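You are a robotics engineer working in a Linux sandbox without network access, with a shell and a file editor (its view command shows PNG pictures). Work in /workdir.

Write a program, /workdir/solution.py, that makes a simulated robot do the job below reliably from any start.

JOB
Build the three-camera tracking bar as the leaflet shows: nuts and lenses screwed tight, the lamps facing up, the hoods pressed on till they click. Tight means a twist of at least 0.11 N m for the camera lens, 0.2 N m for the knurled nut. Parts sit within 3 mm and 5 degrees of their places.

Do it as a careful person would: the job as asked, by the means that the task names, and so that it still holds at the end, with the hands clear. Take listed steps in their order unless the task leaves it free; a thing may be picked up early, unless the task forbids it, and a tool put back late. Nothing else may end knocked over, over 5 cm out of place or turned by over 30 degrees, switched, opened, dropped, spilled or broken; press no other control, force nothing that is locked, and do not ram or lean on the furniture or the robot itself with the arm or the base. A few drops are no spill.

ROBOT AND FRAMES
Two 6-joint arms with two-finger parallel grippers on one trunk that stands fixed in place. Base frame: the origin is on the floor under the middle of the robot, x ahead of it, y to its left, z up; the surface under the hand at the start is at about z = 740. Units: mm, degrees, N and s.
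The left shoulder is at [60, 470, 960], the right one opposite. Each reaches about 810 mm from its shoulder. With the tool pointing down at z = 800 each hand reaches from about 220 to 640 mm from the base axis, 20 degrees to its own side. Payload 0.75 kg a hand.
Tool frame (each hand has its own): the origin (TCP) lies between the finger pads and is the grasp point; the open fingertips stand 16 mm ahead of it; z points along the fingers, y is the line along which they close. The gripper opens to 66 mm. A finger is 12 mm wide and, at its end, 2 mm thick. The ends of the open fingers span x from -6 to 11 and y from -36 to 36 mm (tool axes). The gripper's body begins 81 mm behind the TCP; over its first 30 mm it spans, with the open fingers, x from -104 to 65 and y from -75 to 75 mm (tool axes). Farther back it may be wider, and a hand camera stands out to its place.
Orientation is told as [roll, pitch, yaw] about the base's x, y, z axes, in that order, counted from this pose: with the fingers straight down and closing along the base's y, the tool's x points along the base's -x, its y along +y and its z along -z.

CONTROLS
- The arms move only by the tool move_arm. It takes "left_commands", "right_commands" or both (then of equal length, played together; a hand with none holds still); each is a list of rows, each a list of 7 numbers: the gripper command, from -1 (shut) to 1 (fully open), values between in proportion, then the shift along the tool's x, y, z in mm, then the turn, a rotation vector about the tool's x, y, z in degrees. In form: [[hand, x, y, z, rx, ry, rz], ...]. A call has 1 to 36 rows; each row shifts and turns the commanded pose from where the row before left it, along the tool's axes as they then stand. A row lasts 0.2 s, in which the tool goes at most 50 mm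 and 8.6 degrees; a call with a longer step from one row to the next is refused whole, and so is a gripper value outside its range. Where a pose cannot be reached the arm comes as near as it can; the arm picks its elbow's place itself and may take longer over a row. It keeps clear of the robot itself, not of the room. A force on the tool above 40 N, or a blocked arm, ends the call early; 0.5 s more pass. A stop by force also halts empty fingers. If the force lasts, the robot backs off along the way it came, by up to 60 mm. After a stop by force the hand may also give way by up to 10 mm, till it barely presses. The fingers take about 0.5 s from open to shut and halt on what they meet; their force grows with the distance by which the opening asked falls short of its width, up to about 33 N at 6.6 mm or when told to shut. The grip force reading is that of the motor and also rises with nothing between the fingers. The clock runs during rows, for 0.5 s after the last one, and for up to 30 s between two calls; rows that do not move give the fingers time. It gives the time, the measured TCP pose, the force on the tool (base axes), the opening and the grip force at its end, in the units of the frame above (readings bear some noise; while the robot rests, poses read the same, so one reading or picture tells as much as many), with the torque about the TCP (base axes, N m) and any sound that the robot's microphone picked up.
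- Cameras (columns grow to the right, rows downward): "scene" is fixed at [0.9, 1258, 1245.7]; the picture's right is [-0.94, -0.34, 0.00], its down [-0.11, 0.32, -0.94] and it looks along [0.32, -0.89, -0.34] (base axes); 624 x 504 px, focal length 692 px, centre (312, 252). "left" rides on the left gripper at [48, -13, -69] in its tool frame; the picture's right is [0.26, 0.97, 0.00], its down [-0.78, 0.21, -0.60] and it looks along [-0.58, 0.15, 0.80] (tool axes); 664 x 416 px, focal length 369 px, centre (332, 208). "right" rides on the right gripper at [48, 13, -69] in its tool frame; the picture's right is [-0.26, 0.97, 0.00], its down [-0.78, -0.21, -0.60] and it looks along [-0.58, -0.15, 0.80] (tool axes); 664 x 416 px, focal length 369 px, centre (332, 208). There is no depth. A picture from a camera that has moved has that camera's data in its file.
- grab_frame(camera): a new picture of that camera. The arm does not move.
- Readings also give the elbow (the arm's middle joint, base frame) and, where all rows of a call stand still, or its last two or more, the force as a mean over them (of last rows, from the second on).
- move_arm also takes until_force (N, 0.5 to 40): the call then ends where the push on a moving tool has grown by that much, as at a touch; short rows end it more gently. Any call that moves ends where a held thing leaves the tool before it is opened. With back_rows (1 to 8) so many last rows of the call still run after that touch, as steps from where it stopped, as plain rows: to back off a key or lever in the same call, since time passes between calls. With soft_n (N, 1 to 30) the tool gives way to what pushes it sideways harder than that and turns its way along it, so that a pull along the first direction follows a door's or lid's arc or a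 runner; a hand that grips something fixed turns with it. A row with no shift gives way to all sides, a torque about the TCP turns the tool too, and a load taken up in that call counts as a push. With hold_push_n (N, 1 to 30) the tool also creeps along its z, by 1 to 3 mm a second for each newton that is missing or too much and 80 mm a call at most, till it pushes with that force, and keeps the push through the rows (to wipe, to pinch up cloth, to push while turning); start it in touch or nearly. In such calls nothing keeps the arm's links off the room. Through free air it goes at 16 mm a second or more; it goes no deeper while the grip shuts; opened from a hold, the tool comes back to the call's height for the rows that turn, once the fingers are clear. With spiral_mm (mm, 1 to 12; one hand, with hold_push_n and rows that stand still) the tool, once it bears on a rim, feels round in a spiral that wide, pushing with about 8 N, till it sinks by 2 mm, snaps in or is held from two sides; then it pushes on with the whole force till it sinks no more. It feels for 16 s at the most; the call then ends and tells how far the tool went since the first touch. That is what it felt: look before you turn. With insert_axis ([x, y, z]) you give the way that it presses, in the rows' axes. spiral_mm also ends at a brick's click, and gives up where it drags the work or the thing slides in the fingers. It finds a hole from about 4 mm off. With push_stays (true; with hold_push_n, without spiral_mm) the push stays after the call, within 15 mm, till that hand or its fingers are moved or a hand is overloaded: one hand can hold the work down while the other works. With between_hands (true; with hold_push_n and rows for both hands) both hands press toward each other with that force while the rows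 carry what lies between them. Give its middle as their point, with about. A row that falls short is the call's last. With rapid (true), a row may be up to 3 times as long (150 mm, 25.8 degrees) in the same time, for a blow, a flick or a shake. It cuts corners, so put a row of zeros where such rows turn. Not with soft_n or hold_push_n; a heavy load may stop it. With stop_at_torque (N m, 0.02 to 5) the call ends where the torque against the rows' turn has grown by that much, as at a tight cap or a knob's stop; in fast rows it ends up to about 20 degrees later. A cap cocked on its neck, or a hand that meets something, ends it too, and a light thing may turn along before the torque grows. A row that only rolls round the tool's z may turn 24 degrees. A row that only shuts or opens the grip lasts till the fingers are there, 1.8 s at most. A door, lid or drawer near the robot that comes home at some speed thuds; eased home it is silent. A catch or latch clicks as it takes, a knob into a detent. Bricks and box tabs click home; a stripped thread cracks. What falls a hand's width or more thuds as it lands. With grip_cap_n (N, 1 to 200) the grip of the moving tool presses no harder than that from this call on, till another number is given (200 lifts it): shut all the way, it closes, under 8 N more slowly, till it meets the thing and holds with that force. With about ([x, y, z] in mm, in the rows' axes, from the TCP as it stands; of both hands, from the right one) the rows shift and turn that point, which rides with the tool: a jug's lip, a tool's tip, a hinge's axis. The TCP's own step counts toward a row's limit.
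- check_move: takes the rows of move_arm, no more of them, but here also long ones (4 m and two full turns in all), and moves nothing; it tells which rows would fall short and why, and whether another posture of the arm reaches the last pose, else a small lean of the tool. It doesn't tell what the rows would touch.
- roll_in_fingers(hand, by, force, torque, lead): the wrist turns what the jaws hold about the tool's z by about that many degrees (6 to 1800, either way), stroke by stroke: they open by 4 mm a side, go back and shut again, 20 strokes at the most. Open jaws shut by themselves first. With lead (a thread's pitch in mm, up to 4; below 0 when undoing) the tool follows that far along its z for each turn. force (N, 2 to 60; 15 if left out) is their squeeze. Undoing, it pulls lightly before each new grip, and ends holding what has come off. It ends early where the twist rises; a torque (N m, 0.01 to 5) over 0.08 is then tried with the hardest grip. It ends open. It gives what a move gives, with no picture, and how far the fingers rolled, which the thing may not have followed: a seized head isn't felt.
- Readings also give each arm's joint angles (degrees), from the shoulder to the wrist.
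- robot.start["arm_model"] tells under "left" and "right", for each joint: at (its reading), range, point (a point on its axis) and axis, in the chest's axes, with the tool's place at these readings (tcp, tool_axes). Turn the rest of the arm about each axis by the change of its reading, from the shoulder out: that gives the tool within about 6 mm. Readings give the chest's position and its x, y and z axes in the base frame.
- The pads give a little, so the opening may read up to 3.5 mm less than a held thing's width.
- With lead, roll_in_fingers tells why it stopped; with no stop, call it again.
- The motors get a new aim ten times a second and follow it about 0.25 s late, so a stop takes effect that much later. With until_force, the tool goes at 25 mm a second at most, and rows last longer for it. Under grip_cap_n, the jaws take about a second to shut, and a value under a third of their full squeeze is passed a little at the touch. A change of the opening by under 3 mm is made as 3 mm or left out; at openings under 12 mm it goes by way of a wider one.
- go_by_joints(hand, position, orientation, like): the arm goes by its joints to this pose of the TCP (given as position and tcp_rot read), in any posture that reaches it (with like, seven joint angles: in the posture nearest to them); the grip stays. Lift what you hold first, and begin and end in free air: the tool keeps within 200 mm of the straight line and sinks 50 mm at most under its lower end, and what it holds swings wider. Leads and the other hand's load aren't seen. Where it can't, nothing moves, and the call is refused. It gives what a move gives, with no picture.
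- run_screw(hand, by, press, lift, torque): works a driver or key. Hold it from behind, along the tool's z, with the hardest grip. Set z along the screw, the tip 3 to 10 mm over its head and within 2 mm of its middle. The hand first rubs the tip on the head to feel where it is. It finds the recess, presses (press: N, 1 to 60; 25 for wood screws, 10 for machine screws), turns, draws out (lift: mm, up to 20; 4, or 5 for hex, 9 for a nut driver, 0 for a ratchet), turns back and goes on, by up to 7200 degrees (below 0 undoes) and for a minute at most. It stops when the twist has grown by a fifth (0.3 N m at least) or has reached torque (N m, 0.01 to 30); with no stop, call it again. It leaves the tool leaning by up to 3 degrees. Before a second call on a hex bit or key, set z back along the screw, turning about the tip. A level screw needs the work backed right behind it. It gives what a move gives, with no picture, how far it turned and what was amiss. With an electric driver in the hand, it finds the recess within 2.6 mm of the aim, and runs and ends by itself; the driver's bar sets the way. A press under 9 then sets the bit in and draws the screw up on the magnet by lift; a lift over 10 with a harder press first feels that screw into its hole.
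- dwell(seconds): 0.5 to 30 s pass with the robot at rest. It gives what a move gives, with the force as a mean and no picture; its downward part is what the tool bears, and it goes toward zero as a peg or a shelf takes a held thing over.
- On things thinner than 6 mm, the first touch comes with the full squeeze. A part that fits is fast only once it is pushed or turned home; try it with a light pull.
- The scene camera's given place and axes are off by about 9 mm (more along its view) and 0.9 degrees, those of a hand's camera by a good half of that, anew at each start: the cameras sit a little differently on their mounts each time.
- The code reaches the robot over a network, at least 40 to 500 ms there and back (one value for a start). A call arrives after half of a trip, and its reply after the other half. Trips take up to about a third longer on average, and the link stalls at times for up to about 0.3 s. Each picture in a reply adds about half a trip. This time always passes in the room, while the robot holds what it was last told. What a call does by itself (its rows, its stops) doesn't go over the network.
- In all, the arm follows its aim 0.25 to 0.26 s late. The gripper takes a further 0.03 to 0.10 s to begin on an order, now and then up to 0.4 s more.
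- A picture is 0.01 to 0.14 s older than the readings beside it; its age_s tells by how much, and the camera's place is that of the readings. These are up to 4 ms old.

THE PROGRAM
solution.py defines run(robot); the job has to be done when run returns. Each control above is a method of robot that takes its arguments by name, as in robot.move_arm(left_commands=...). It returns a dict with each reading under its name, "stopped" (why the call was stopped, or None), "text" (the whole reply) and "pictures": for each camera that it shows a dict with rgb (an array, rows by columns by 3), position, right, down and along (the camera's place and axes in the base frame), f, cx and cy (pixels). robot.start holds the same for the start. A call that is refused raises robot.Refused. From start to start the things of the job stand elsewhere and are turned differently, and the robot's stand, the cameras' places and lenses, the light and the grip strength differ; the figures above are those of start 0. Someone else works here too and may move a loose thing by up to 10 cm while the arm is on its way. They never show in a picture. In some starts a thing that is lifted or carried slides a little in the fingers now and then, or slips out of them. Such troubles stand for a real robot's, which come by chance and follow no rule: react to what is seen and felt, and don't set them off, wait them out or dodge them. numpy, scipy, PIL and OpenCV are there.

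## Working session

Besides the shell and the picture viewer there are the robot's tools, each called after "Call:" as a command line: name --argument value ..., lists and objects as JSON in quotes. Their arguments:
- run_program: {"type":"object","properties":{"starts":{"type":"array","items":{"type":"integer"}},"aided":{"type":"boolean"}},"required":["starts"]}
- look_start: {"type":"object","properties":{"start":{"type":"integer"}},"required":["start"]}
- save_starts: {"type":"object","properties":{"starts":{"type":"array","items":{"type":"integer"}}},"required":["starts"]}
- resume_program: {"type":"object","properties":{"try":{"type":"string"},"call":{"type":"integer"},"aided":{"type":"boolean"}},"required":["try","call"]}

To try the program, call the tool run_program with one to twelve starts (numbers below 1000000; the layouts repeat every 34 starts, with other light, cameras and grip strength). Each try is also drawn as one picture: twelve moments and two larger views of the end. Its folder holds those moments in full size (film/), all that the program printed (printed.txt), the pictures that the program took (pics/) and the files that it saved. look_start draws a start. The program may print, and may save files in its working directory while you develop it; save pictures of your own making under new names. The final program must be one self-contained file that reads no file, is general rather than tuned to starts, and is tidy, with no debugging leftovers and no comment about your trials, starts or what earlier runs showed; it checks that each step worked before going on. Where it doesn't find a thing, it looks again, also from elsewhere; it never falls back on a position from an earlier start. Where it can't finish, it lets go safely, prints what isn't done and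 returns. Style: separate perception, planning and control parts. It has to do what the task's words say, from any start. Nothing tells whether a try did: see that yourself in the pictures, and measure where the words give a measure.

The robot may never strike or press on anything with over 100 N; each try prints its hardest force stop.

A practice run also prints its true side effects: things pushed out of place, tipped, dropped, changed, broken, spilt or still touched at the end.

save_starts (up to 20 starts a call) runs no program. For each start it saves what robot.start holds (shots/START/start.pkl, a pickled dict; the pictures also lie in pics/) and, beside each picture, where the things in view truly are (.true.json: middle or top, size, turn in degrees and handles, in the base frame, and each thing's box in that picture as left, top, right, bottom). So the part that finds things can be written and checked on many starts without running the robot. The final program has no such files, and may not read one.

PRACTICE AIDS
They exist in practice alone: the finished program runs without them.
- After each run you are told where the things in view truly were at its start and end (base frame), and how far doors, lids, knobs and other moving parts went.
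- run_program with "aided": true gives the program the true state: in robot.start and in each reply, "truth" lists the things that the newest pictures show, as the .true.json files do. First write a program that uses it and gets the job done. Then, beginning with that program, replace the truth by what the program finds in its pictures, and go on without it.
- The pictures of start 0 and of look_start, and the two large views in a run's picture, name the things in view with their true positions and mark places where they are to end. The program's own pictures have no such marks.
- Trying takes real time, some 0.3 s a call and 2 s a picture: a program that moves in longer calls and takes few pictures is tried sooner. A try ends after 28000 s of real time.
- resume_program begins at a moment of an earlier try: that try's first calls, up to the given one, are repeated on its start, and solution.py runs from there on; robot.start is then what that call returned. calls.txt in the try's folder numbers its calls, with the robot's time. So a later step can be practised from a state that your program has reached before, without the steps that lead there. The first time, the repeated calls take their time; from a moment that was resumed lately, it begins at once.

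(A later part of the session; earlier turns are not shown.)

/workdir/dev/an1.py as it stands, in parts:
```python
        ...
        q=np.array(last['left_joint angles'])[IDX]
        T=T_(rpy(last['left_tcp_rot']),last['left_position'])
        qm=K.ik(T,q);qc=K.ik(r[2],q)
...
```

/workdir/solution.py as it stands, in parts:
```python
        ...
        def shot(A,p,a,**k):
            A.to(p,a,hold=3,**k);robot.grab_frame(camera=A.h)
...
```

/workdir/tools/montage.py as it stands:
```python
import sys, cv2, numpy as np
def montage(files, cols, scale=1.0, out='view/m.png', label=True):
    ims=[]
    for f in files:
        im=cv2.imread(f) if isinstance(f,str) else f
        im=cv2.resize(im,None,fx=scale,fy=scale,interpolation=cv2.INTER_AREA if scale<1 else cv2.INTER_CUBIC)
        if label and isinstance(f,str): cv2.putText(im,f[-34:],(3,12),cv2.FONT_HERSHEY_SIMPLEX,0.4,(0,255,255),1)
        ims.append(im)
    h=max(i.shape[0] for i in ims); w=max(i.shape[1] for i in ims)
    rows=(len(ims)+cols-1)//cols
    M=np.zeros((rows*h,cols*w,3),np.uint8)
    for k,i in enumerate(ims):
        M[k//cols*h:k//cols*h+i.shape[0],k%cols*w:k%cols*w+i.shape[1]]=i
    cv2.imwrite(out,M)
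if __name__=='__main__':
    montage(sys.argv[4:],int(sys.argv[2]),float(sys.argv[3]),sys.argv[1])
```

View /workdir/view/m.png

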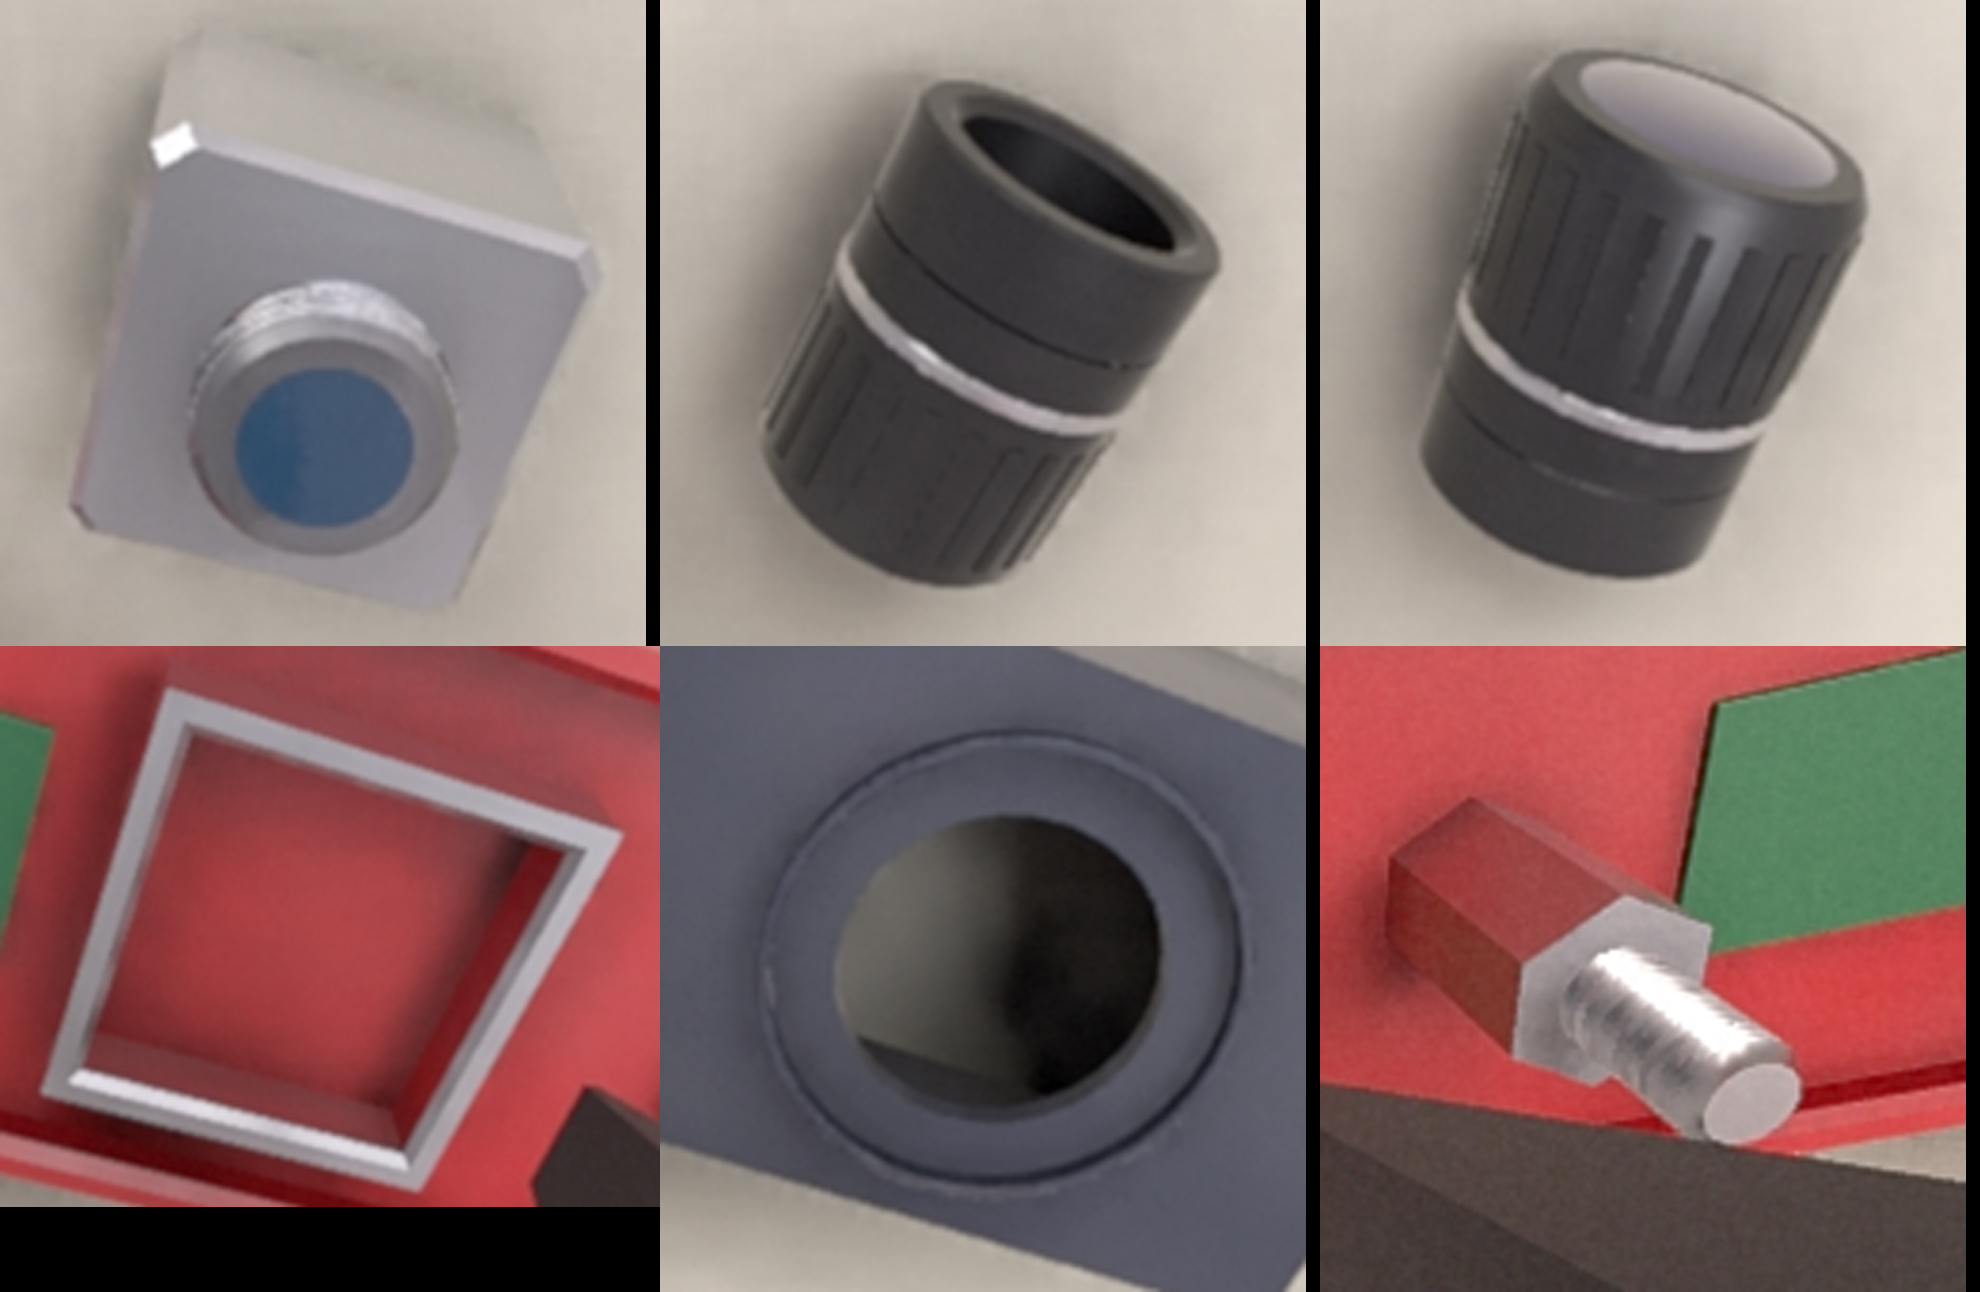

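```bash
cd /workdir; mkdir -p src; cat > src/a_geometry.py <<'E'
import cv2
import numpy as np
from scipy import ndimage, optimize
from scipy.spatial.transform import Rotation


# ======================================================================================
# Geometry
# ======================================================================================

X, Y, Z = np.eye(3)
TOOL_DOWN = np.diag([-1.0, 1.0, -1.0])


def unit(v):
    v = np.asarray(v, float)
    return v / np.maximum(np.linalg.norm(v, axis=-1, keepdims=True), 1e-12)


def turn(rotvec):
    """Rotation matrix of a rotation vector (radians)."""
    return cv2.Rodrigues(np.asarray(rotvec, float).reshape(3))[0]


def turn_about(axis, degrees):
    return turn(unit(axis) * np.radians(degrees))


def rotvec_of(rotation):
    return Rotation.from_matrix(rotation).as_rotvec()


def turn_between(a, b):
    """Shortest rotation that takes direction a to direction b."""
    a, b = unit(a), unit(b)
    axis = np.cross(a, b)
    return turn(unit(axis) * np.arctan2(np.linalg.norm(axis), a @ b))


def angle_between(a, b):
    return float(np.degrees(np.arccos(np.clip(unit(a) @ unit(b), -1, 1))))


def wrap(angle, period=360.0):
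    return (angle + period / 2) % period - period / 2


def heading(v):
    return float(np.degrees(np.arctan2(v[1], v[0])))


def level(degrees):
    """Horizontal unit vector with this heading."""
    return np.array([np.cos(np.radians(degrees)), np.sin(np.radians(degrees)), 0.0])


def frame(rotation=None, position=(0, 0, 0)):
    pose = np.eye(4)
    if rotation is not None:
        pose[:3, :3] = rotation
    pose[:3, 3] = position
    return pose


def shift(x=0.0, y=0.0, z=0.0):
    return frame(None, (x, y, z))


def moved(pose, by):
    return frame(pose[:3, :3], pose[:3, 3] + by)


def inverse(pose):
    return frame(pose[:3, :3].T, -pose[:3, :3].T @ pose[:3, 3])


def carry(pose, points):
    return np.asarray(points, float) @ pose[:3, :3].T + pose[:3, 3]


def nudge(step):
    """Pose of a six-vector: shift in mm, then rotation vector in radians."""
    return frame(turn(step[3:]), step[:3])


def step_of(pose):
    return np.r_[pose[:3, 3], rotvec_of(pose[:3, :3])]


def adjoint(pose):
    """Takes a small step in the pose's own frame to the frame that the pose is given in."""
    rotation, (x, y, z) = pose[:3, :3], pose[:3, 3]
    cross = np.array([[0, -z, y], [z, 0, -x], [-y, x, 0]])
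    return np.block([[rotation, cross @ rotation], [np.zeros((3, 3)), rotation]])


def spread(mm, degrees):
    """Covariance of a pose from standard deviations along and about its axes."""
    return np.diag(np.r_[np.broadcast_to(mm, 3), np.radians(np.broadcast_to(degrees, 3))] ** 2)


def nearest_rotation(matrix):
    u, _, vt = np.linalg.svd(matrix)
    return u @ vt
E
cat > src/c_vision.py <<'E'
from a_geometry import *
# ======================================================================================
# Perception: pictures, edge models and their fitting
# ======================================================================================

RED, GREEN, BLUE, LIGHT, ANY = range(5)      # what changes across an edge
CUE_STEP = np.array([0.10, 0.06, 0.05, 0.22, 0.10])    # a clear change of each cue


class Box:
    def __init__(self, size, bottom, top, at=(0.0, 0.0)):
        half = np.broadcast_to(size, 2) / 2
        self.low = np.r_[np.subtract(at, half), bottom]
        self.high = np.r_[np.add(at, half), top]

    def span(self, eye, rays):
        """Where each ray from the eye enters and leaves, in lengths of the ray."""
        rays = np.where(np.abs(rays) < 1e-9, 1e-9, rays)
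        a, b = (self.low - eye) / rays, (self.high - eye) / rays
        return np.minimum(a, b).max(1), np.maximum(a, b).min(1)


class Cylinder:
    def __init__(self, diameter, bottom, top, at=(0.0, 0.0)):
        self.radius, self.bottom, self.top, self.at = diameter / 2, bottom, top, np.array(at, float)

    def span(self, eye, rays):
        offset, flat = eye[:2] - self.at, rays[:, :2]
        a, b = np.maximum((flat ** 2).sum(1), 1e-12), flat @ offset
        root = b * b - a * (offset @ offset - self.radius ** 2)
        width = np.sqrt(np.maximum(root, 0))
        rise = np.where(np.abs(rays[:, 2]) < 1e-9, 1e-9, rays[:, 2])
        low, high = (self.bottom - eye[2]) / rise, (self.top - eye[2]) / rise
        enter = np.maximum((-b - width) / a, np.minimum(low, high))
        leave = np.minimum((-b + width) / a, np.maximum(low, high))
        return enter, np.where(root > 0, leave, enter - 1)


class Shape:
    """A part as the cameras see it: solids that hide things, and points along its edges.

    Each edge point has a tangent, a direction to its inner side, and two cues: one for when it
    is seen against the part itself and one for when it is on the outline. A cue is (channel,
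    sign of the inner side), or None where that edge is of no use.
    """

    def __init__(self, outline):
        self.outline = outline
        self.solids, self.barrels = [], []
        self.points, self.tangents, self.inwards = np.zeros((3, 0, 3))
        self.cues = np.zeros((0, 4), int)

    def solid(self, body, *holes):
        self.solids.append((body, holes))

    def _cues(self, cue, outline, count):
        outline = self.outline if outline == "same" else outline
        return np.tile([*(cue or (-1, 0)), *(outline or (-1, 0))], (count, 1))

    def _add(self, points, tangents, inwards, cue, outline):
        self.points = np.vstack([self.points, points])
        self.tangents = np.vstack([self.tangents, np.broadcast_to(tangents, points.shape)])
        self.inwards = np.vstack([self.inwards, np.broadcast_to(inwards, points.shape)])
        self.cues = np.vstack([self.cues, self._cues(cue, outline, len(points))])

    def line(self, a, b, inward, cue=None, outline="same", gap=2.5):
        a, b = np.array(a, float), np.array(b, float)
        count = max(2, round(np.linalg.norm(b - a) / gap))
        part = (np.arange(count)[:, None] + 0.5) / count
        self._add(a + part * (b - a), unit(b - a), unit(inward), cue, outline)

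    def rectangle(self, size, z, cue=None, at=(0, 0), slope=0.0, corner=1.0, **options):
        half, middle = np.broadcast_to(size, 2) / 2, np.r_[at, z]
        for out, along, reach, length in ((X, Y, *half), (Y, X, *half[::-1])):
            for side in (-1, 1):
                mid, arm = middle + side * reach * out, (length - corner) * along
                self.line(mid - arm, mid + arm, slope * Z - side * out, cue, **options)

    def uprights(self, size, bottom, top, cue=None, **options):
        half = np.broadcast_to(size, 2) / 2
        for sx, sy in ((1, 1), (1, -1), (-1, 1), (-1, -1)):
            x, y = half * (sx, sy)
            self.line((x, y, bottom), (x, y, top), (-sx, -sy, 0), cue, **options)

    def circle(self, diameter, z, cue=None, at=(0, 0), slope=0.0, outline="same", count=40):
        angle = np.arange(count) * 2 * np.pi / count
        out = np.c_[np.cos(angle), np.sin(angle), np.zeros(count)]
        self._add(np.r_[at, z] + out * diameter / 2, np.cross(Z, out), unit(slope * Z - out), cue, outline)

    def barrel(self, diameter, bottom, top, cue=None, at=(0, 0), outline="same", count=8):
        heights = bottom + (np.arange(count) + 0.5) / count * (top - bottom)
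        self.barrels.append((diameter / 2, np.array(at, float), heights, self._cues(cue, outline, count)))

    def blocks(self, eye, rays, before=np.inf):
        """Which rays from the eye (in the part's frame) meet it before that length."""
        blocked = np.zeros(len(rays), bool)
        for body, holes in self.solids:
            enter, leave = body.span(eye, rays)
            enter, leave = np.maximum(enter, 0), np.minimum(leave, before)
            hit = leave > enter
            for hole in holes if hit.any() else ():
                hole_enter, hole_leave = hole.span(eye, rays)
                hit &= ~((hole_enter <= enter + 1e-6) & (hole_leave >= leave - 1e-6))
            blocked |= hit
        return blocked

    def seen_from(self, eye):
        """The visible edge points: (points, tangents, inward directions, channels, signs)."""
        lists = [[self.points], [self.tangents], [self.inwards], [self.cues]]
        for radius, at, heights, cues in self.barrels:
            offset = eye[:2] - at
            distance = np.linalg.norm(offset)
            for side in (-1, 1) if distance > 1.05 * radius else ():
                out = level(heading(offset) + side * np.degrees(np.arccos(radius / distance)))
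                points = np.r_[at, 0] + radius * out + heights[:, None] * Z
                for collected, new in zip(lists, (points, Z + 0 * points, 0 * points - out, cues)):
                    collected.append(new)
        points, tangents, inwards, cues = map(np.vstack, lists)
        rays = points - eye
        across = unit(np.cross(rays, tangents))
        across *= np.sign((across * inwards).sum(1, keepdims=True) + 1e-9)
        short = 1 - 0.4 / np.linalg.norm(rays, axis=1)
        visible = ~self.blocks(eye, rays - 0.1 * across, short)
        on_outline = ~self.blocks(eye, rays - 0.6 * across)
        cue = np.where(on_outline[:, None], cues[:, 2:], cues[:, :2])
        keep = visible & (cue[:, 0] >= 0)
        return points[keep], tangents[keep], across[keep], cue[keep, 0], cue[keep, 1]


class Picture:
    """One camera picture with the channels that the edges are sought in."""

    def __init__(self, shot):
        self.rgb = np.asarray(shot["rgb"])
        self.f, self.centre = shot["f"], np.array([shot["cx"], shot["cy"]]) - 0.5
        self.height, self.width = self.rgb.shape[:2]
        axes = np.array([shot["right"], shot["down"], shot["along"]], float).T
        self.pose = frame(nearest_rotation(axes), shot["position"])
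        self.free = np.ones((self.height, self.width), bool)
        colour = cv2.GaussianBlur(self.rgb.astype(np.float32), (0, 0), 0.8)
        self.colour = colour * self._white_balance(colour)
        red, green, blue = self.colour.transpose(2, 0, 1)
        total = red + green + blue + 45
        self.channels = np.stack([(2 * red - green - blue) / total / 2, (2 * green - red - blue) / total / 2,
                                  (2 * blue - red - green) / total / 2, np.log(total)])

    @staticmethod
    def _white_balance(colour):
        return np.ones(3, np.float32)

    def pixels(self, points):
        """Pixels of points given in the camera's frame."""
        return points[..., :2] / np.maximum(points[..., 2:], 1e-3) * self.f + self.centre

    def rays(self, pixels):
        pixels = np.asarray(pixels, float)
        return np.concatenate([(pixels - self.centre) / self.f, np.ones_like(pixels[..., :1])], -1)

    def usable(self, pixels):
        column, row = np.round(pixels).astype(int).T
        inside = (column >= 3) & (column < self.width - 3) & (row >= 3) & (row < self.height - 3)
        return inside & self.free[row.clip(0, self.height - 1), column.clip(0, self.width - 1)]

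    def sample(self, layer, pixels):
        pixels = pixels.astype(np.float32)
        return cv2.remap(layer, pixels[..., 0], pixels[..., 1], cv2.INTER_LINEAR, borderMode=cv2.BORDER_REPLICATE)


class Edges:
    """The edges of a shape as they fall in a picture, with the shape at a pose in the camera's frame."""

    def __init__(self, picture, shape, pose, hidden_by=()):
        points, tangents, inwards, channels, signs = shape.seen_from(inverse(pose)[:3, 3])
        seen = carry(pose, points)
        pixels = picture.pixels(seen)
        keep = (seen[:, 2] > 20) & picture.usable(pixels.clip(-9, 9999))
        for other, other_pose in hidden_by:
            back = inverse(other_pose)
            keep &= ~other.blocks(back[:3, 3], seen @ back[:3, :3].T, 0.99)
        along = unit(picture.pixels(carry(pose, points + 0.1 * tangents)) - pixels)
        inner = picture.pixels(carry(pose, points + 0.1 * inwards)) - pixels
        normals = along[:, ::-1] * (1, -1)
        normals *= np.sign((normals * inner).sum(1, keepdims=True) + 1e-12)
        self.picture, self.points, self.pixels = picture, points[keep], pixels[keep]
        self.normals, self.channels, self.signs = normals[keep], channels[keep], signs[keep]

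    def strengths(self, reach):
        """How clear an edge of the right kind is at each whole pixel along each normal."""
        steps = np.arange(-reach - 1, reach + 2)
        line = self.pixels[:, None] + steps[None, :, None] * self.normals[:, None]
        side = self.normals[:, None, ::-1] * (1, -1)
        profiles = np.stack([sum(self.picture.sample(layer, line + k * side) for k in (-1.2, 0, 1.2)) / 3
                             for layer in self.picture.channels])
        slopes = profiles[..., 2:] - profiles[..., :-2]
        mixed = np.sqrt(9 * (slopes[:3] ** 2).sum(0) + slopes[3] ** 2)
        slopes = np.concatenate([slopes, mixed[None]])[self.channels, np.arange(len(line))]
        signs = np.where(self.channels == ANY, 1, self.signs)
        return slopes * (signs / CUE_STEP[self.channels])[:, None]

    def match(self, reach):
        """Offset along each normal to the likeliest edge, and that edge's strength."""
        strength = self.strengths(reach + 1)
        left, mid, right = strength[:, :-2], strength[:, 1:-1], strength[:, 2:]
        steps = np.arange(-reach, reach + 1)
        merit = np.where((mid >= left) & (mid > right), np.sqrt(mid.clip(0, 3)), 0)
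        best = (merit * np.exp(-(steps / reach) ** 2)).argmax(1)
        left, mid, right, merit = (a[np.arange(len(best)), best] for a in (left, mid, right, merit))
        offsets = steps[best] + ((left - right) / np.minimum(left - 2 * mid + right, -1e-6) / 2).clip(-0.5, 0.5)
        open_view = self.picture.usable(self.pixels + offsets[:, None] * self.normals)
        return offsets, merit ** 2 * open_view

    def best_slide(self, reach, step=2):
        """The shift in the picture, up to reach pixels, at which most edges fall on edges."""
        strength = ndimage.maximum_filter1d(self.strengths(int(1.42 * reach) + 2).clip(0, 1), step + 1, axis=1)
        steps = np.arange(-reach, reach + 1, step)
        slides = np.stack(np.meshgrid(steps, steps), -1).reshape(-1, 2)
        index = np.round(self.normals @ slides.T).astype(int) + strength.shape[1] // 2
        merit = np.take_along_axis(strength, index, 1).mean(0)
        return slides[(merit * (1 - 0.1 * (slides ** 2).sum(1) / reach ** 2)).argmax()]

    def jacobian(self, pose):
        """Where the points fall along their normals at this pose, and how a step of it moves them."""
        seen = carry(pose, self.points)
        offsets = ((self.picture.pixels(seen) - self.pixels) * self.normals).sum(1)
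        slope = np.c_[self.normals, -(self.normals * seen[:, :2]).sum(1) / seen[:, 2]]
        slope = (slope * self.picture.f / seen[:, 2:]) @ pose[:3, :3]
        return offsets, np.hstack([slope, np.cross(self.points, slope)])


class Fit:
    """A shape's pose in a camera's frame, with how well the picture bears it out."""

    def __init__(self, pose, information=None, support=0.0, count=0):
        self.pose, self.support, self.count = pose, support, count
        self.information = np.zeros((6, 6)) if information is None else information


def fit_shape(picture, shape, guess, doubt, slide=0, reaches=(8, 5, 3, 3), hidden_by=()):
    """Fits a shape's edges to a picture. guess is in the camera's frame, doubt its covariance."""
    pose, prior = guess, np.linalg.inv(doubt)
    for round_, reach in enumerate(((slide,) if slide else ()) + tuple(reaches)):
        edges = Edges(picture, shape, pose, hidden_by)
        if len(edges.points) < 12:
            return Fit(guess)
        if slide and round_ == 0:
            wanted, clear = edges.normals @ edges.best_slide(slide), np.ones(len(edges.points))
        else:
            wanted, clear = edges.match(reach)
        trust = clear.clip(0, 1) * (clear > 0.2) * min(1.0, 60 / len(clear))
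        for scale in (reach, reach / 2, reach / 3, reach / 4):
            offsets, jacobian = edges.jacobian(pose)
            miss = wanted - offsets
            weights = trust / (1 + (miss / scale) ** 2) ** 2
            information = jacobian.T @ (jacobian * weights[:, None])
            pull = jacobian.T @ (weights * miss) + prior @ step_of(inverse(pose) @ guess)
            pose = pose @ nudge(np.linalg.solve(information + prior, pull))
    agreed = (np.abs(wanted - edges.jacobian(pose)[0]) < 1.3) * (2 * clear).clip(0, 1)
    return Fit(pose, information, float(agreed.mean()), len(agreed))
E
cat > dev/geo.py <<'E'
import sys; sys.path[:0]=['/workdir/src','/workdir/dev','/workdir/tools']
from c_vision import *
import pickle
from montage import montage
np.set_printoptions(precision=2,suppress=True,linewidth=200)
G=dict(rim=12.,floor=4.,ptop=13.,pout=42.,pin=35.5,pch=1.,pitch=150.,stud=75.,pcbz=5.5,pcbw=28.,pcbl=28.,pcb1=42.,pcb2=108.,inl=412.,inw=60.,studtop=60.,studtd=6.4,hexz=38.,studd=8.,L=420.,W=68.,
 ctop=34.,chole=31.,cshole=9.,CL=410.,CW=58.,
 cubez=29.,cubetop=32.,blue=13.,bluez=37.,boss=19.,bossz=36.,
 nutd=26.,nuth=16.,nuthole=8.5,nutb=27.,
 lensd=27.,lensd2=28.,band0=15.,band1=16.5,lensh=34.,
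 ringd=43.,ringi=30.,ringh=10.,hoodd=55.,hoodi=47.,hoodh=36.)
def chassis(g):
    s=Shape((RED,1))
    s.solid(Box((g['L'],g['W']),0,g['floor']));s.solid(Box((g['L'],g['W']),0,g['rim']),Box((g['inl'],g['inw']),-1,99))
    s.rectangle((g['L'],g['W']),g['rim'],None,slope=-1,gap=4);s.rectangle((g['L'],g['W']),0,None,slope=1,gap=4)
    for x in(-g['pitch'],0,g['pitch']):
        s.solid(Box(g['pout'],0,g['ptop']-g['pch'],(x,0)),Box(g['pin'],-1,99,(x,0)))
        s.solid(Box(g['pout'],0,g['ptop'],(x,0)),Box(g['pin']+2*g['pch'],-1,99,(x,0)))
        s.rectangle(g['pout'],g['ptop'],(RED,-1),(x,0),outline=None);s.rectangle(g['pin'],g['ptop']-g['pch'],(RED,1),(x,0))
    for x in(-g['pcb1'],g['pcb1'],-g['pcb2'],g['pcb2']):
        s.rectangle((g['pcbl'],g['pcbw']),g['pcbz'],(GREEN,1),(x,0))
    for x in(-g['stud'],g['stud']):
        s.solid(Cylinder(15,0,g['hexz'],(x,0)));s.solid(Cylinder(g['studd'],0,g['studtop']-1,(x,0)))
        s.barrel(g['studd'],g['hexz']+8,g['studtop']-1,(ANY,1),(x,0),(ANY,1));s.circle(g['studtd'],g['studtop'],(ANY,1),(x,0),outline=(ANY,1),count=14)
    return s
def cover(g):
    s=Shape((LIGHT,-1));sz=(g['CL'],g['CW'])
    s.solid(Box(sz,0,g['ctop']))
    s.rectangle(sz,g['ctop'],(ANY,1),slope=-1,gap=4);s.rectangle(sz,0,None,slope=1,gap=4);s.uprights(sz,0,g['ctop'])
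    for x in(-g['pitch'],0,g['pitch']): s.circle(g['chole'],g['ctop'],(BLUE,-1),(x,0))
    for x in(-g['stud'],g['stud']): s.circle(g['cshole'],g['ctop'],(LIGHT,-1),(x,0),count=16)
    return s
def camera(g):
    s=Shape((ANY,1))
    s.solid(Box(34,0,g['cubez']-1));s.solid(Cylinder(g['boss'],0,g['bossz']))
    s.rectangle(34,g['cubez']-1,(ANY,1),corner=3,slope=-1)
    s.circle(g['blue'],g['bluez'],(BLUE,1),outline=(BLUE,1));s.circle(g['boss'],g['bossz'],(ANY,1),count=24)
    return s
def nut(g):
    s=Shape((ANY,1));s.solid(Cylinder(g['nutd'],0,g['nuth']))
    s.circle(g['nutd'],g['nuth'],(ANY,1),slope=-1);s.circle(g['nuthole'],g['nuth'],(LIGHT,-1),count=20);s.circle(g['nutb'],0.5,None,slope=1);s.barrel(g['nutb'],1,g['nuth']-1,count=5)
    return s
def lens(g):
    s=Shape((LIGHT,-1));s.solid(Cylinder(g['lensd'],0.7,g['lensh']-1.2))
    s.circle(g['lensd'],0.7,slope=1);s.circle(g['lensd'],g['lensh']-1.2,slope=-1);s.barrel(g['lensd'],1,g['band0']-1);s.barrel(g['lensd2'],g['band1']+1,g['lensh']-3)
    s.circle(g['lensd']+.3,g['band0'],(LIGHT,1),slope=100,outline=None);s.circle(g['lensd']+.3,g['band1'],(LIGHT,1),slope=-100,outline=None)
    return s
def tube(cue,d,i,h,inner):
    s=Shape(cue);s.solid(Cylinder(d,0,h),Cylinder(i,-1,99))
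    s.circle(d,h,None,slope=-1,count=60);s.circle(d,0,None,slope=1,count=60);s.barrel(d,0,h)
    s.circle(i,h,inner,outline=(cue[0],-1),count=48)
    return s
def ring(g): return tube((GREEN,1),g['ringd'],g['ringi'],g['ringh'],(LIGHT,-1))
def hood(g): return tube((RED,1),g['hoodd'],g['hoodi'],g['hoodh'],(LIGHT,-1))
MAKE={'tracker chassis':chassis,'tracker cover':cover,'tracker camera':camera,'knurled nut':nut,'camera lens':lens,'lamp ring':ring,'lens hood':hood}
def truepose(t):
    R=turn_about(Z,t['yaw'])
    if t['tilt']==90: R=R@turn_about(Y,90); return frame(R,np.array(t['centre'])-17*R[:,2])
    return frame(R,[*t['centre'][:2],t['foot_top_z'][0]])
def draw(im,pic,shape,pose,s=1,col=(255,255,0),hidden_by=()):
    e=Edges(pic,shape,pose,hidden_by)
    for p in e.pixels: cv2.circle(im,tuple(np.round(((p+.5)*s-.5)*16).astype(int)),12,col,-1,cv2.LINE_AA,4)
def canvas(pic,s=1): return cv2.resize(pic.rgb[...,::-1].copy(),None,fx=s,fy=s,interpolation=cv2.INTER_CUBIC)
def darkmask(pic):
    g=pic.colour.max(2);d=(g<75)&(pic.channels[BLUE]<0.02)
    l,n=ndimage.label(d);keep=[k for k in {l[-3,20],l[-3,-20],l[-80,5],l[-80,-5]} if k]
    pic.free=~ndimage.binary_dilation(np.isin(l,keep),iterations=4)
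def shots(run):
    log=pickle.load(open(run+'/log.pkl','rb'));out=[];last=None
    for n,k,r in log:
        if n in('start','move_arm','dwell','roll_in_fingers','go_by_joints'): last=r
        if n=='grab_frame': out.append((k['camera'],Picture(r['pictures'][k['camera']]),last,r.get('truth')))
    return log,out
E
cat > dev/t1.py <<'E'
from geo import *
log,S=shots('runs/005_start0');tr=log[0][2]['truth']
ims=[]
for i in [5,6,7,8,9,10,23,24]:
    h,pic,last,_=S[i];darkmask(pic);im=canvas(pic,1.4)
    t=tr[0];sh=chassis(G);g=inverse(pic.pose)@truepose(t)
    A=adjoint(inverse(g));f=fit_shape(pic,sh,g,A@spread(15,4)@A.T,slide=40,reaches=(12,8,5,3,3))
    cam=truepose(t)@inverse(f.pose)
    print(i,f.support,f.count,cam[:3,3]-pic.pose[:3,3],np.degrees(rotvec_of(cam[:3,:3]@pic.pose[:3,:3].T)))
    for t in tr: draw(im,pic,MAKE[t['name']](G),inverse(cam)@truepose(t),1.4)
    ims.append(im)
montage(ims[:6],2,1,'view/m.png')
E
python3 dev/t1.py
```

```text
5 0.47855335702298063 297 [ -0.35 -15.33  -3.49] [0.07 1.19 0.98]
6 0.32105901059100883 217 [-3.22 -0.92 -6.2 ] [-1.84 -0.15  0.96]
7 0.4772010042156973 413 [-2.97 -4.21 -5.89] [0.64 0.13 1.36]
8 0.44116377653554084 440 [-3.19 -5.37 -5.54] [0.25 0.44 1.27]
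9 0.4636927719527212 499 [-2.85  2.39 -7.24] [0.13 0.22 1.12]
10 0.5553355637799194 560 [-7.76 -3.97 -8.96] [ 0.54 -1.22  1.23]
23 0.43071760572853 276 [ 4.43  9.25 -1.49] [ 1.27  3.93 -0.5 ]
24 0.4424097306967254 420 [-10.9   12.93  -8.44] [-0.48 -2.    0.88]
```

View /workdir/view/m.png

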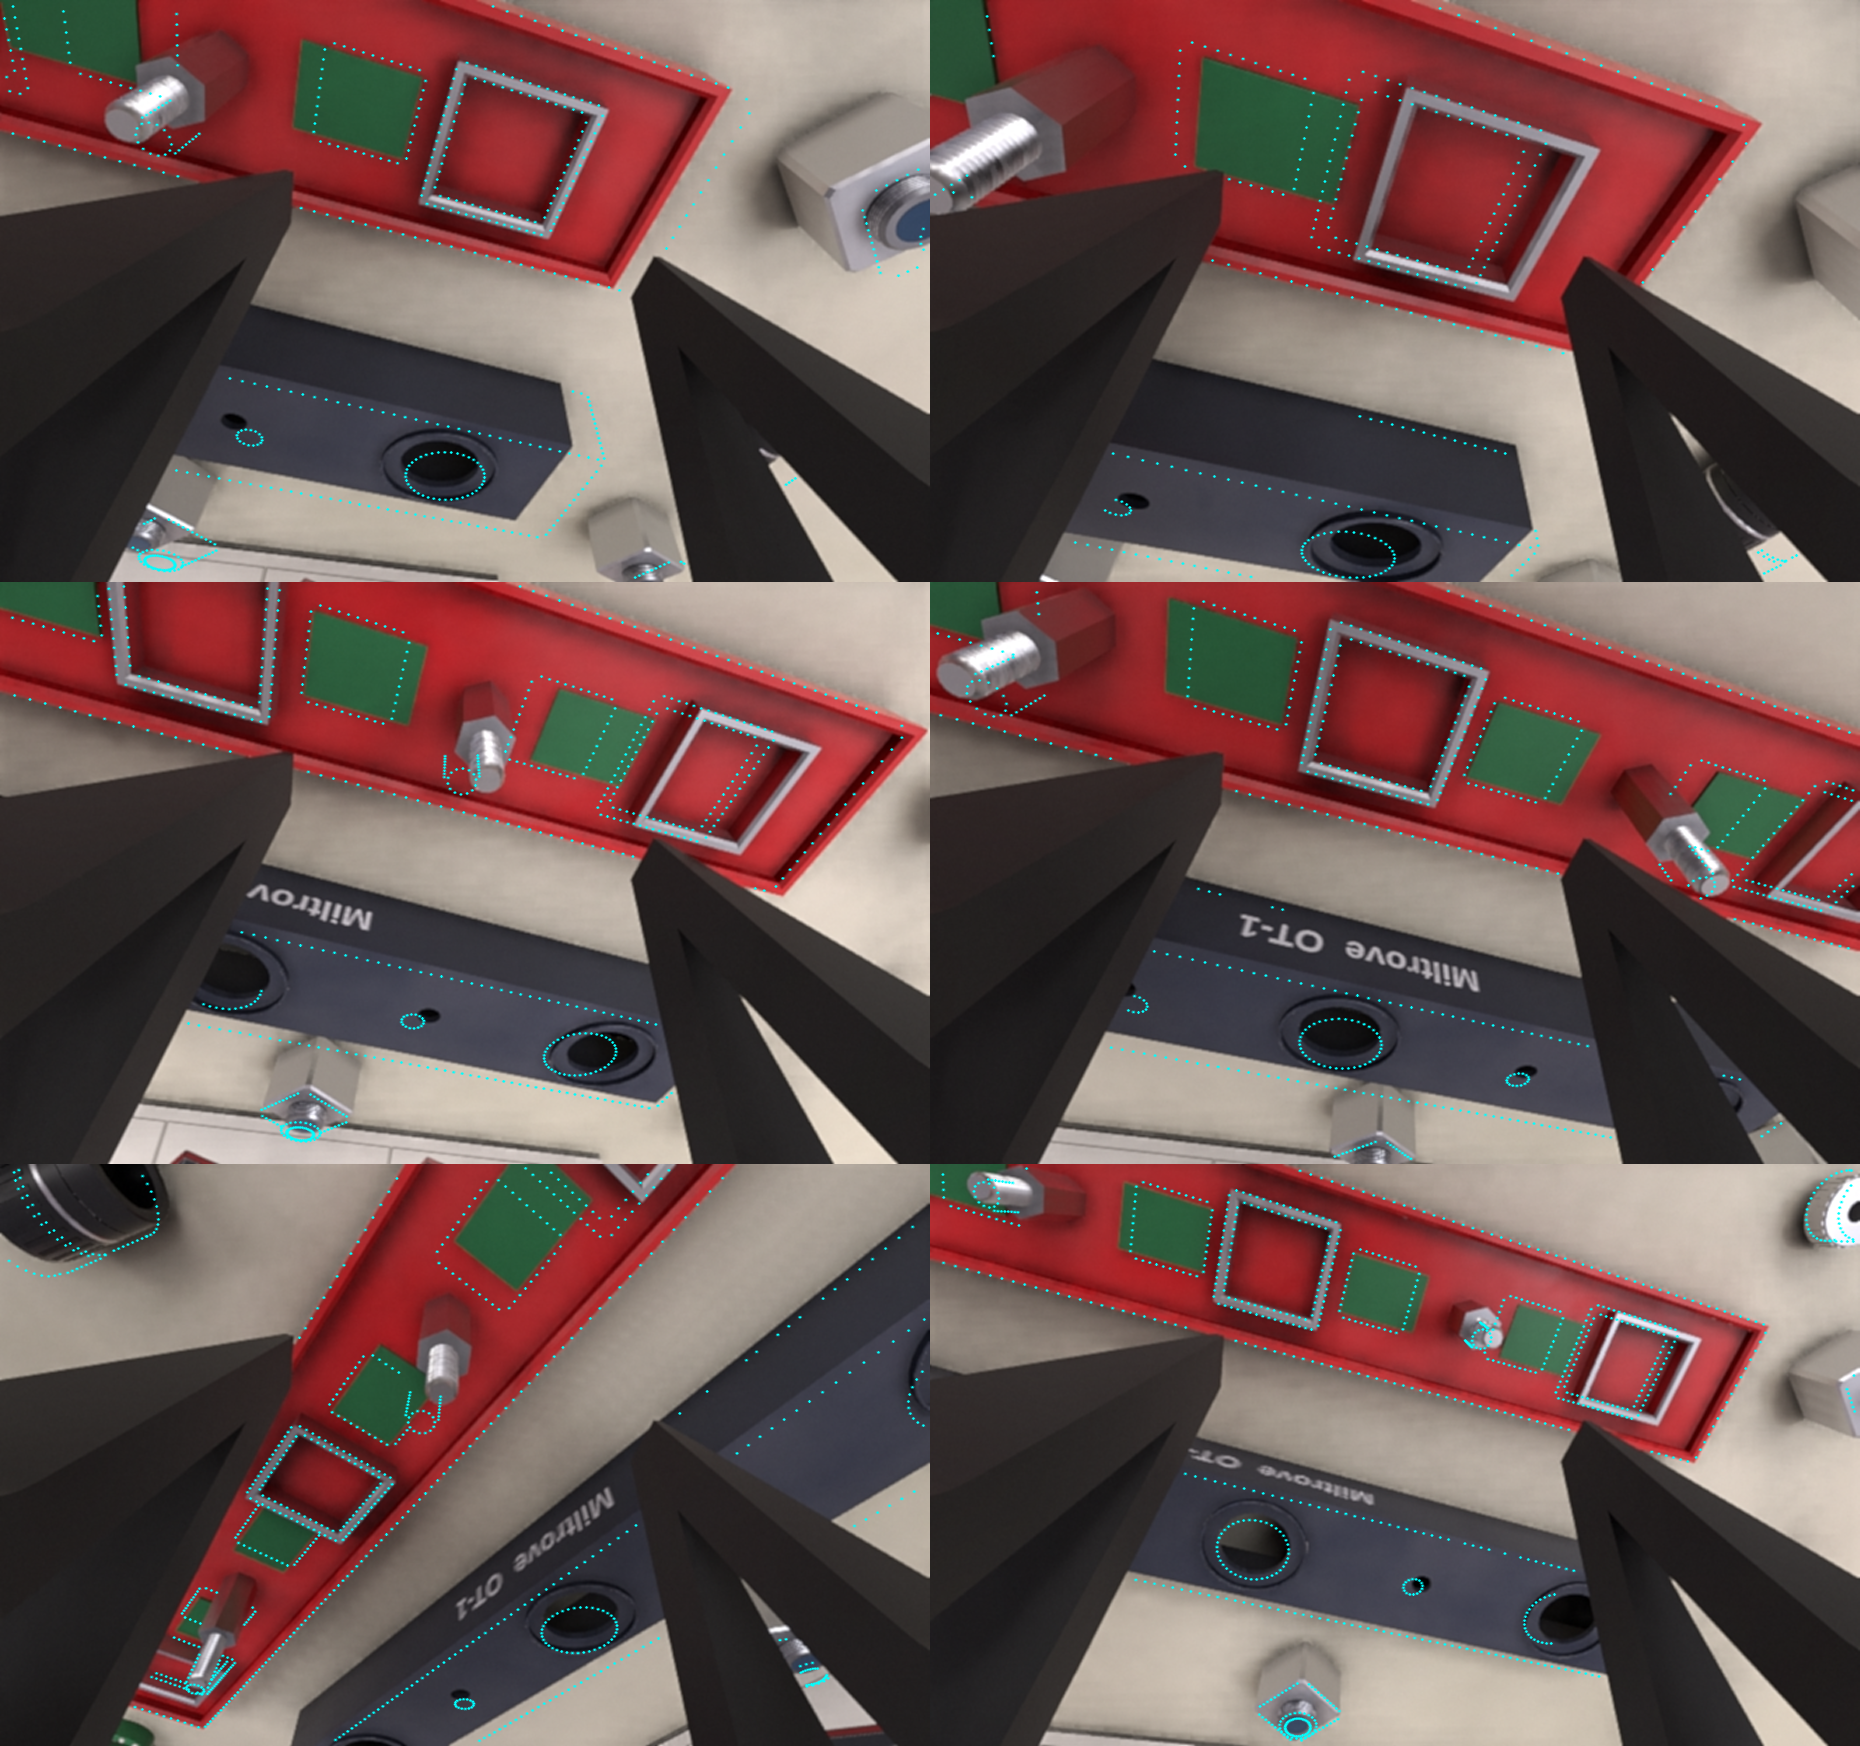

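```bash
cd /workdir; cat > dev/geofit.py <<'E'
from geo import *
from scipy.spatial import cKDTree
def refine(make,g,keys,obs,reaches=(8,6,4,3,3,2),sig=3.):
    """obs: list of [pic,pose,guess,doubt]"""
    g0=dict(g)
    for reach in reaches:
        sh=make(g);per=[make({**g,k:g[k]+0.05}) for k in keys]
        H=np.eye(len(keys))/sig**2;b=H@np.array([g0[k]-g[k] for k in keys]);sup=[]
        for o in obs:
            pic,pose,guess,doubt=o[:4];hid=o[4] if len(o)>4 else ()
            f=fit_shape(pic,sh,pose,doubt,reaches=(reach,reach),hidden_by=hid);pose=o[1]=f.pose;sup.append(f.support)
            e=Edges(pic,sh,pose,hid)
            if len(e.points)<12: continue
            off,cl=e.match(reach);_,J=e.jacobian(pose)
            D=[]
            for p in per:
                e2=Edges(pic,p,pose,hid);d,i=cKDTree(np.c_[e2.points,e2.normals,e2.channels]).query(np.c_[e.points,e.normals,e.channels])
                D.append(np.where(d<0.3,((e2.pixels[i]-e.pixels)*e.normals).sum(1)/0.05,0))
            D=np.array(D).T;w=cl.clip(0,1)*(cl>.2)/(1+(off/(reach/2))**2)**2
            A=J.T@(J*w[:,None])+np.linalg.inv(doubt);B=J.T@(D*w[:,None]);a=J.T@(w*off)+np.linalg.solve(doubt,step_of(inverse(pose)@guess))
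            H+=D.T@(D*w[:,None])-B.T@np.linalg.solve(A,B);b+=D.T@(w*off)-B.T@np.linalg.solve(A,a)
        d=np.linalg.solve(H,b)
        for k,v in zip(keys,d): g[k]+=v
    sd=np.sqrt(np.diag(np.linalg.inv(H)))
    print('support',np.round(sup,2));print(', '.join(f'{k}={g[k]:.2f}({s:.2f})' for k,s in zip(keys,sd)))
def gather(S,tr,name,make,g,slide=40,minc=60,maxd=330,mins=0.3):
    obs=[]
    for h,pic,last,_ in S:
        for t in tr:
            if t['name']!=name: continue
            gs=inverse(pic.pose)@truepose(t)
            if np.linalg.norm(gs[:3,3])>maxd: continue
            A=adjoint(inverse(gs));D=A@spread(10,2)@A.T
            f=fit_shape(pic,make(g),gs,D,slide=slide,reaches=(10,8,5,3))
            if f.count>=minc and f.support>mins: obs.append([pic,f.pose,gs,D])
    return obs
if __name__=='__main__':
    log,S=shots('runs/005_start0');tr=log[0][2]['truth']
    for s in S: darkmask(s[1])
    S=S[:14]+S[19:]
    G.update(pitch=165.,stud=82.5,pcb1=47.,pcb2=118.,pcbl=28.,pcbw=26.,pin=36.,ctop=33.)
    obs=gather(S,tr,'tracker chassis',chassis,G,minc=150)
    refine(chassis,G,'rim ptop pout pin pch pitch stud pcbz pcbw pcbl pcb1 pcb2 studtop studtd studd W'.split(),obs,(8,8,6,4,3,3,2,2))
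    obs=gather(S,tr,'tracker cover',cover,G,minc=80)
    refine(cover,G,'ctop chole cshole pitch stud CW'.split(),obs)
    for name,mk,keys in [('tracker camera',camera,'cubez blue boss bossz'),('knurled nut',nut,'nutd nuthole nuth'),('camera lens',lens,'lensd lensd2 band0 band1'),('lamp ring',ring,'ringi ringh'),('lens hood',hood,'hoodi hoodh')]:
        obs=gather(S,tr,name,mk,G,maxd=230,minc=40)
        refine(mk,G,keys.split(),obs)
    pickle.dump(G,open('dev/G.pkl','wb'))
E
time python3 dev/geofit.py
```

```text
support [0.94 0.99 0.93 0.96 0.86 0.94 1.   0.94 0.96 0.97]
rim=13.58(0.20), ptop=17.03(0.14), pout=42.87(0.05), pin=34.97(0.05), pch=1.73(0.07), pitch=163.80(0.09), stud=81.84(0.09), pcbz=8.83(0.15), pcbw=24.64(0.05), pcbl=32.86(0.06), pcb1=45.00(0.05), pcb2=118.76(0.08), studtop=63.80(0.23), studtd=6.92(0.17), studd=8.51(0.06), W=69.65(0.07)
support [0.78 0.69 0.72 0.83 0.83 0.78 0.82 0.97 0.94 0.67]
ctop=32.74(0.28), chole=30.42(0.16), cshole=8.52(0.13), pitch=159.22(0.22), stud=80.05(0.18), CW=57.72(0.12)
support [0.97 0.93 0.96 1.   0.86 0.94]
cubez=29.16(0.11), blue=12.62(0.07), boss=19.72(0.10), bossz=35.54(0.09)
support [0.88 0.96 0.93]
nutd=27.07(0.23), nuthole=8.51(0.13), nuth=12.69(0.39)
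support [0.89 0.9  0.89 0.83]
lensd=25.98(0.16), lensd2=26.69(0.18), band0=13.74(0.15), band1=15.77(0.15)
support [0.82 0.72]
ringi=30.15(0.19), ringh=10.68(0.36)
support [0.95 0.93 0.9 ]
hoodi=47.86(0.12), hoodh=35.41(0.34)
real	0m12.103s
user	0m12.583s
sys	0m0.298s
```

```bash
cd /workdir; cat > dev/t2.py <<'E'
from geofit import *
G.update(pickle.load(open('dev/G.pkl','rb')))
log,S=shots('runs/005_start0');tr=log[0][2]['truth']
for s in S: darkmask(s[1])
S=S[:14]+S[19:]
G.update(pitch=160.,stud=80,pcb1=44.,pcb2=116.,pcbl=32.,pcbw=24.,pin=34.5,pout=42,rim=10,ptop=14,pcbz=5.6,studtop=60,W=68,L=420)
obs=gather(S,tr,'tracker chassis',chassis,G,minc=150)
refine(chassis,G,'rim ptop pout pin pch pcbz pcbw pcbl pcb1 pcb2 studtd studd W L'.split(),obs,(8,8,6,4,3,3,2,2))
ims=[]
for pic,pose,gs,D in obs:
    cam=truepose(tr[0])@inverse(pose)
    print(cam[:3,3]-pic.pose[:3,3],np.degrees(rotvec_of(cam[:3,:3]@pic.pose[:3,:3].T)))
    im=canvas(pic,2.8);draw(im,pic,chassis(G),pose,2.8);ims.append(im[:700])
montage([ims[1],ims[-2]],1,1,'view/m.png')
pickle.dump(G,open('dev/G.pkl','wb'))
E
python3 dev/t2.py
```

```text
support [0.95 0.99 0.97 0.94 0.92 0.96 1.   0.94 0.97 0.97]
rim=13.23(0.16), ptop=16.60(0.11), pout=41.87(0.04), pin=34.14(0.05), pch=1.70(0.07), pcbz=8.60(0.11), pcbw=24.07(0.04), pcbl=32.10(0.05), pcb1=43.96(0.04), pcb2=116.03(0.04), studtd=7.96(0.16), studd=8.34(0.05), W=68.03(0.08), L=419.81(0.22)
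[-2.34 -4.42 -7.39] [ 0.04 -0.39  1.05]
[-2.13 -4.29 -7.28] [-0.17 -0.36  1.01]
[-2.73 -3.54 -7.56] [-0.07 -0.25  1.11]
[-3.64 -4.03 -8.  ] [ 0.01 -0.39  1.2 ]
[-4.64 -0.28 -6.87] [ 0.28 -0.47  1.13]
[-3.91 -4.26 -7.3 ] [ 0.55 -0.25  1.26]
[-6.93 -1.   -3.78] [-0.04 -0.87  1.46]
[-6.87 -0.21 -3.97] [ 0.06 -0.96  1.22]
[-9.78  1.2  -4.96] [-0.21 -1.44  1.22]
[-9.48  1.9  -5.01] [-0.24 -1.4   0.99]
```

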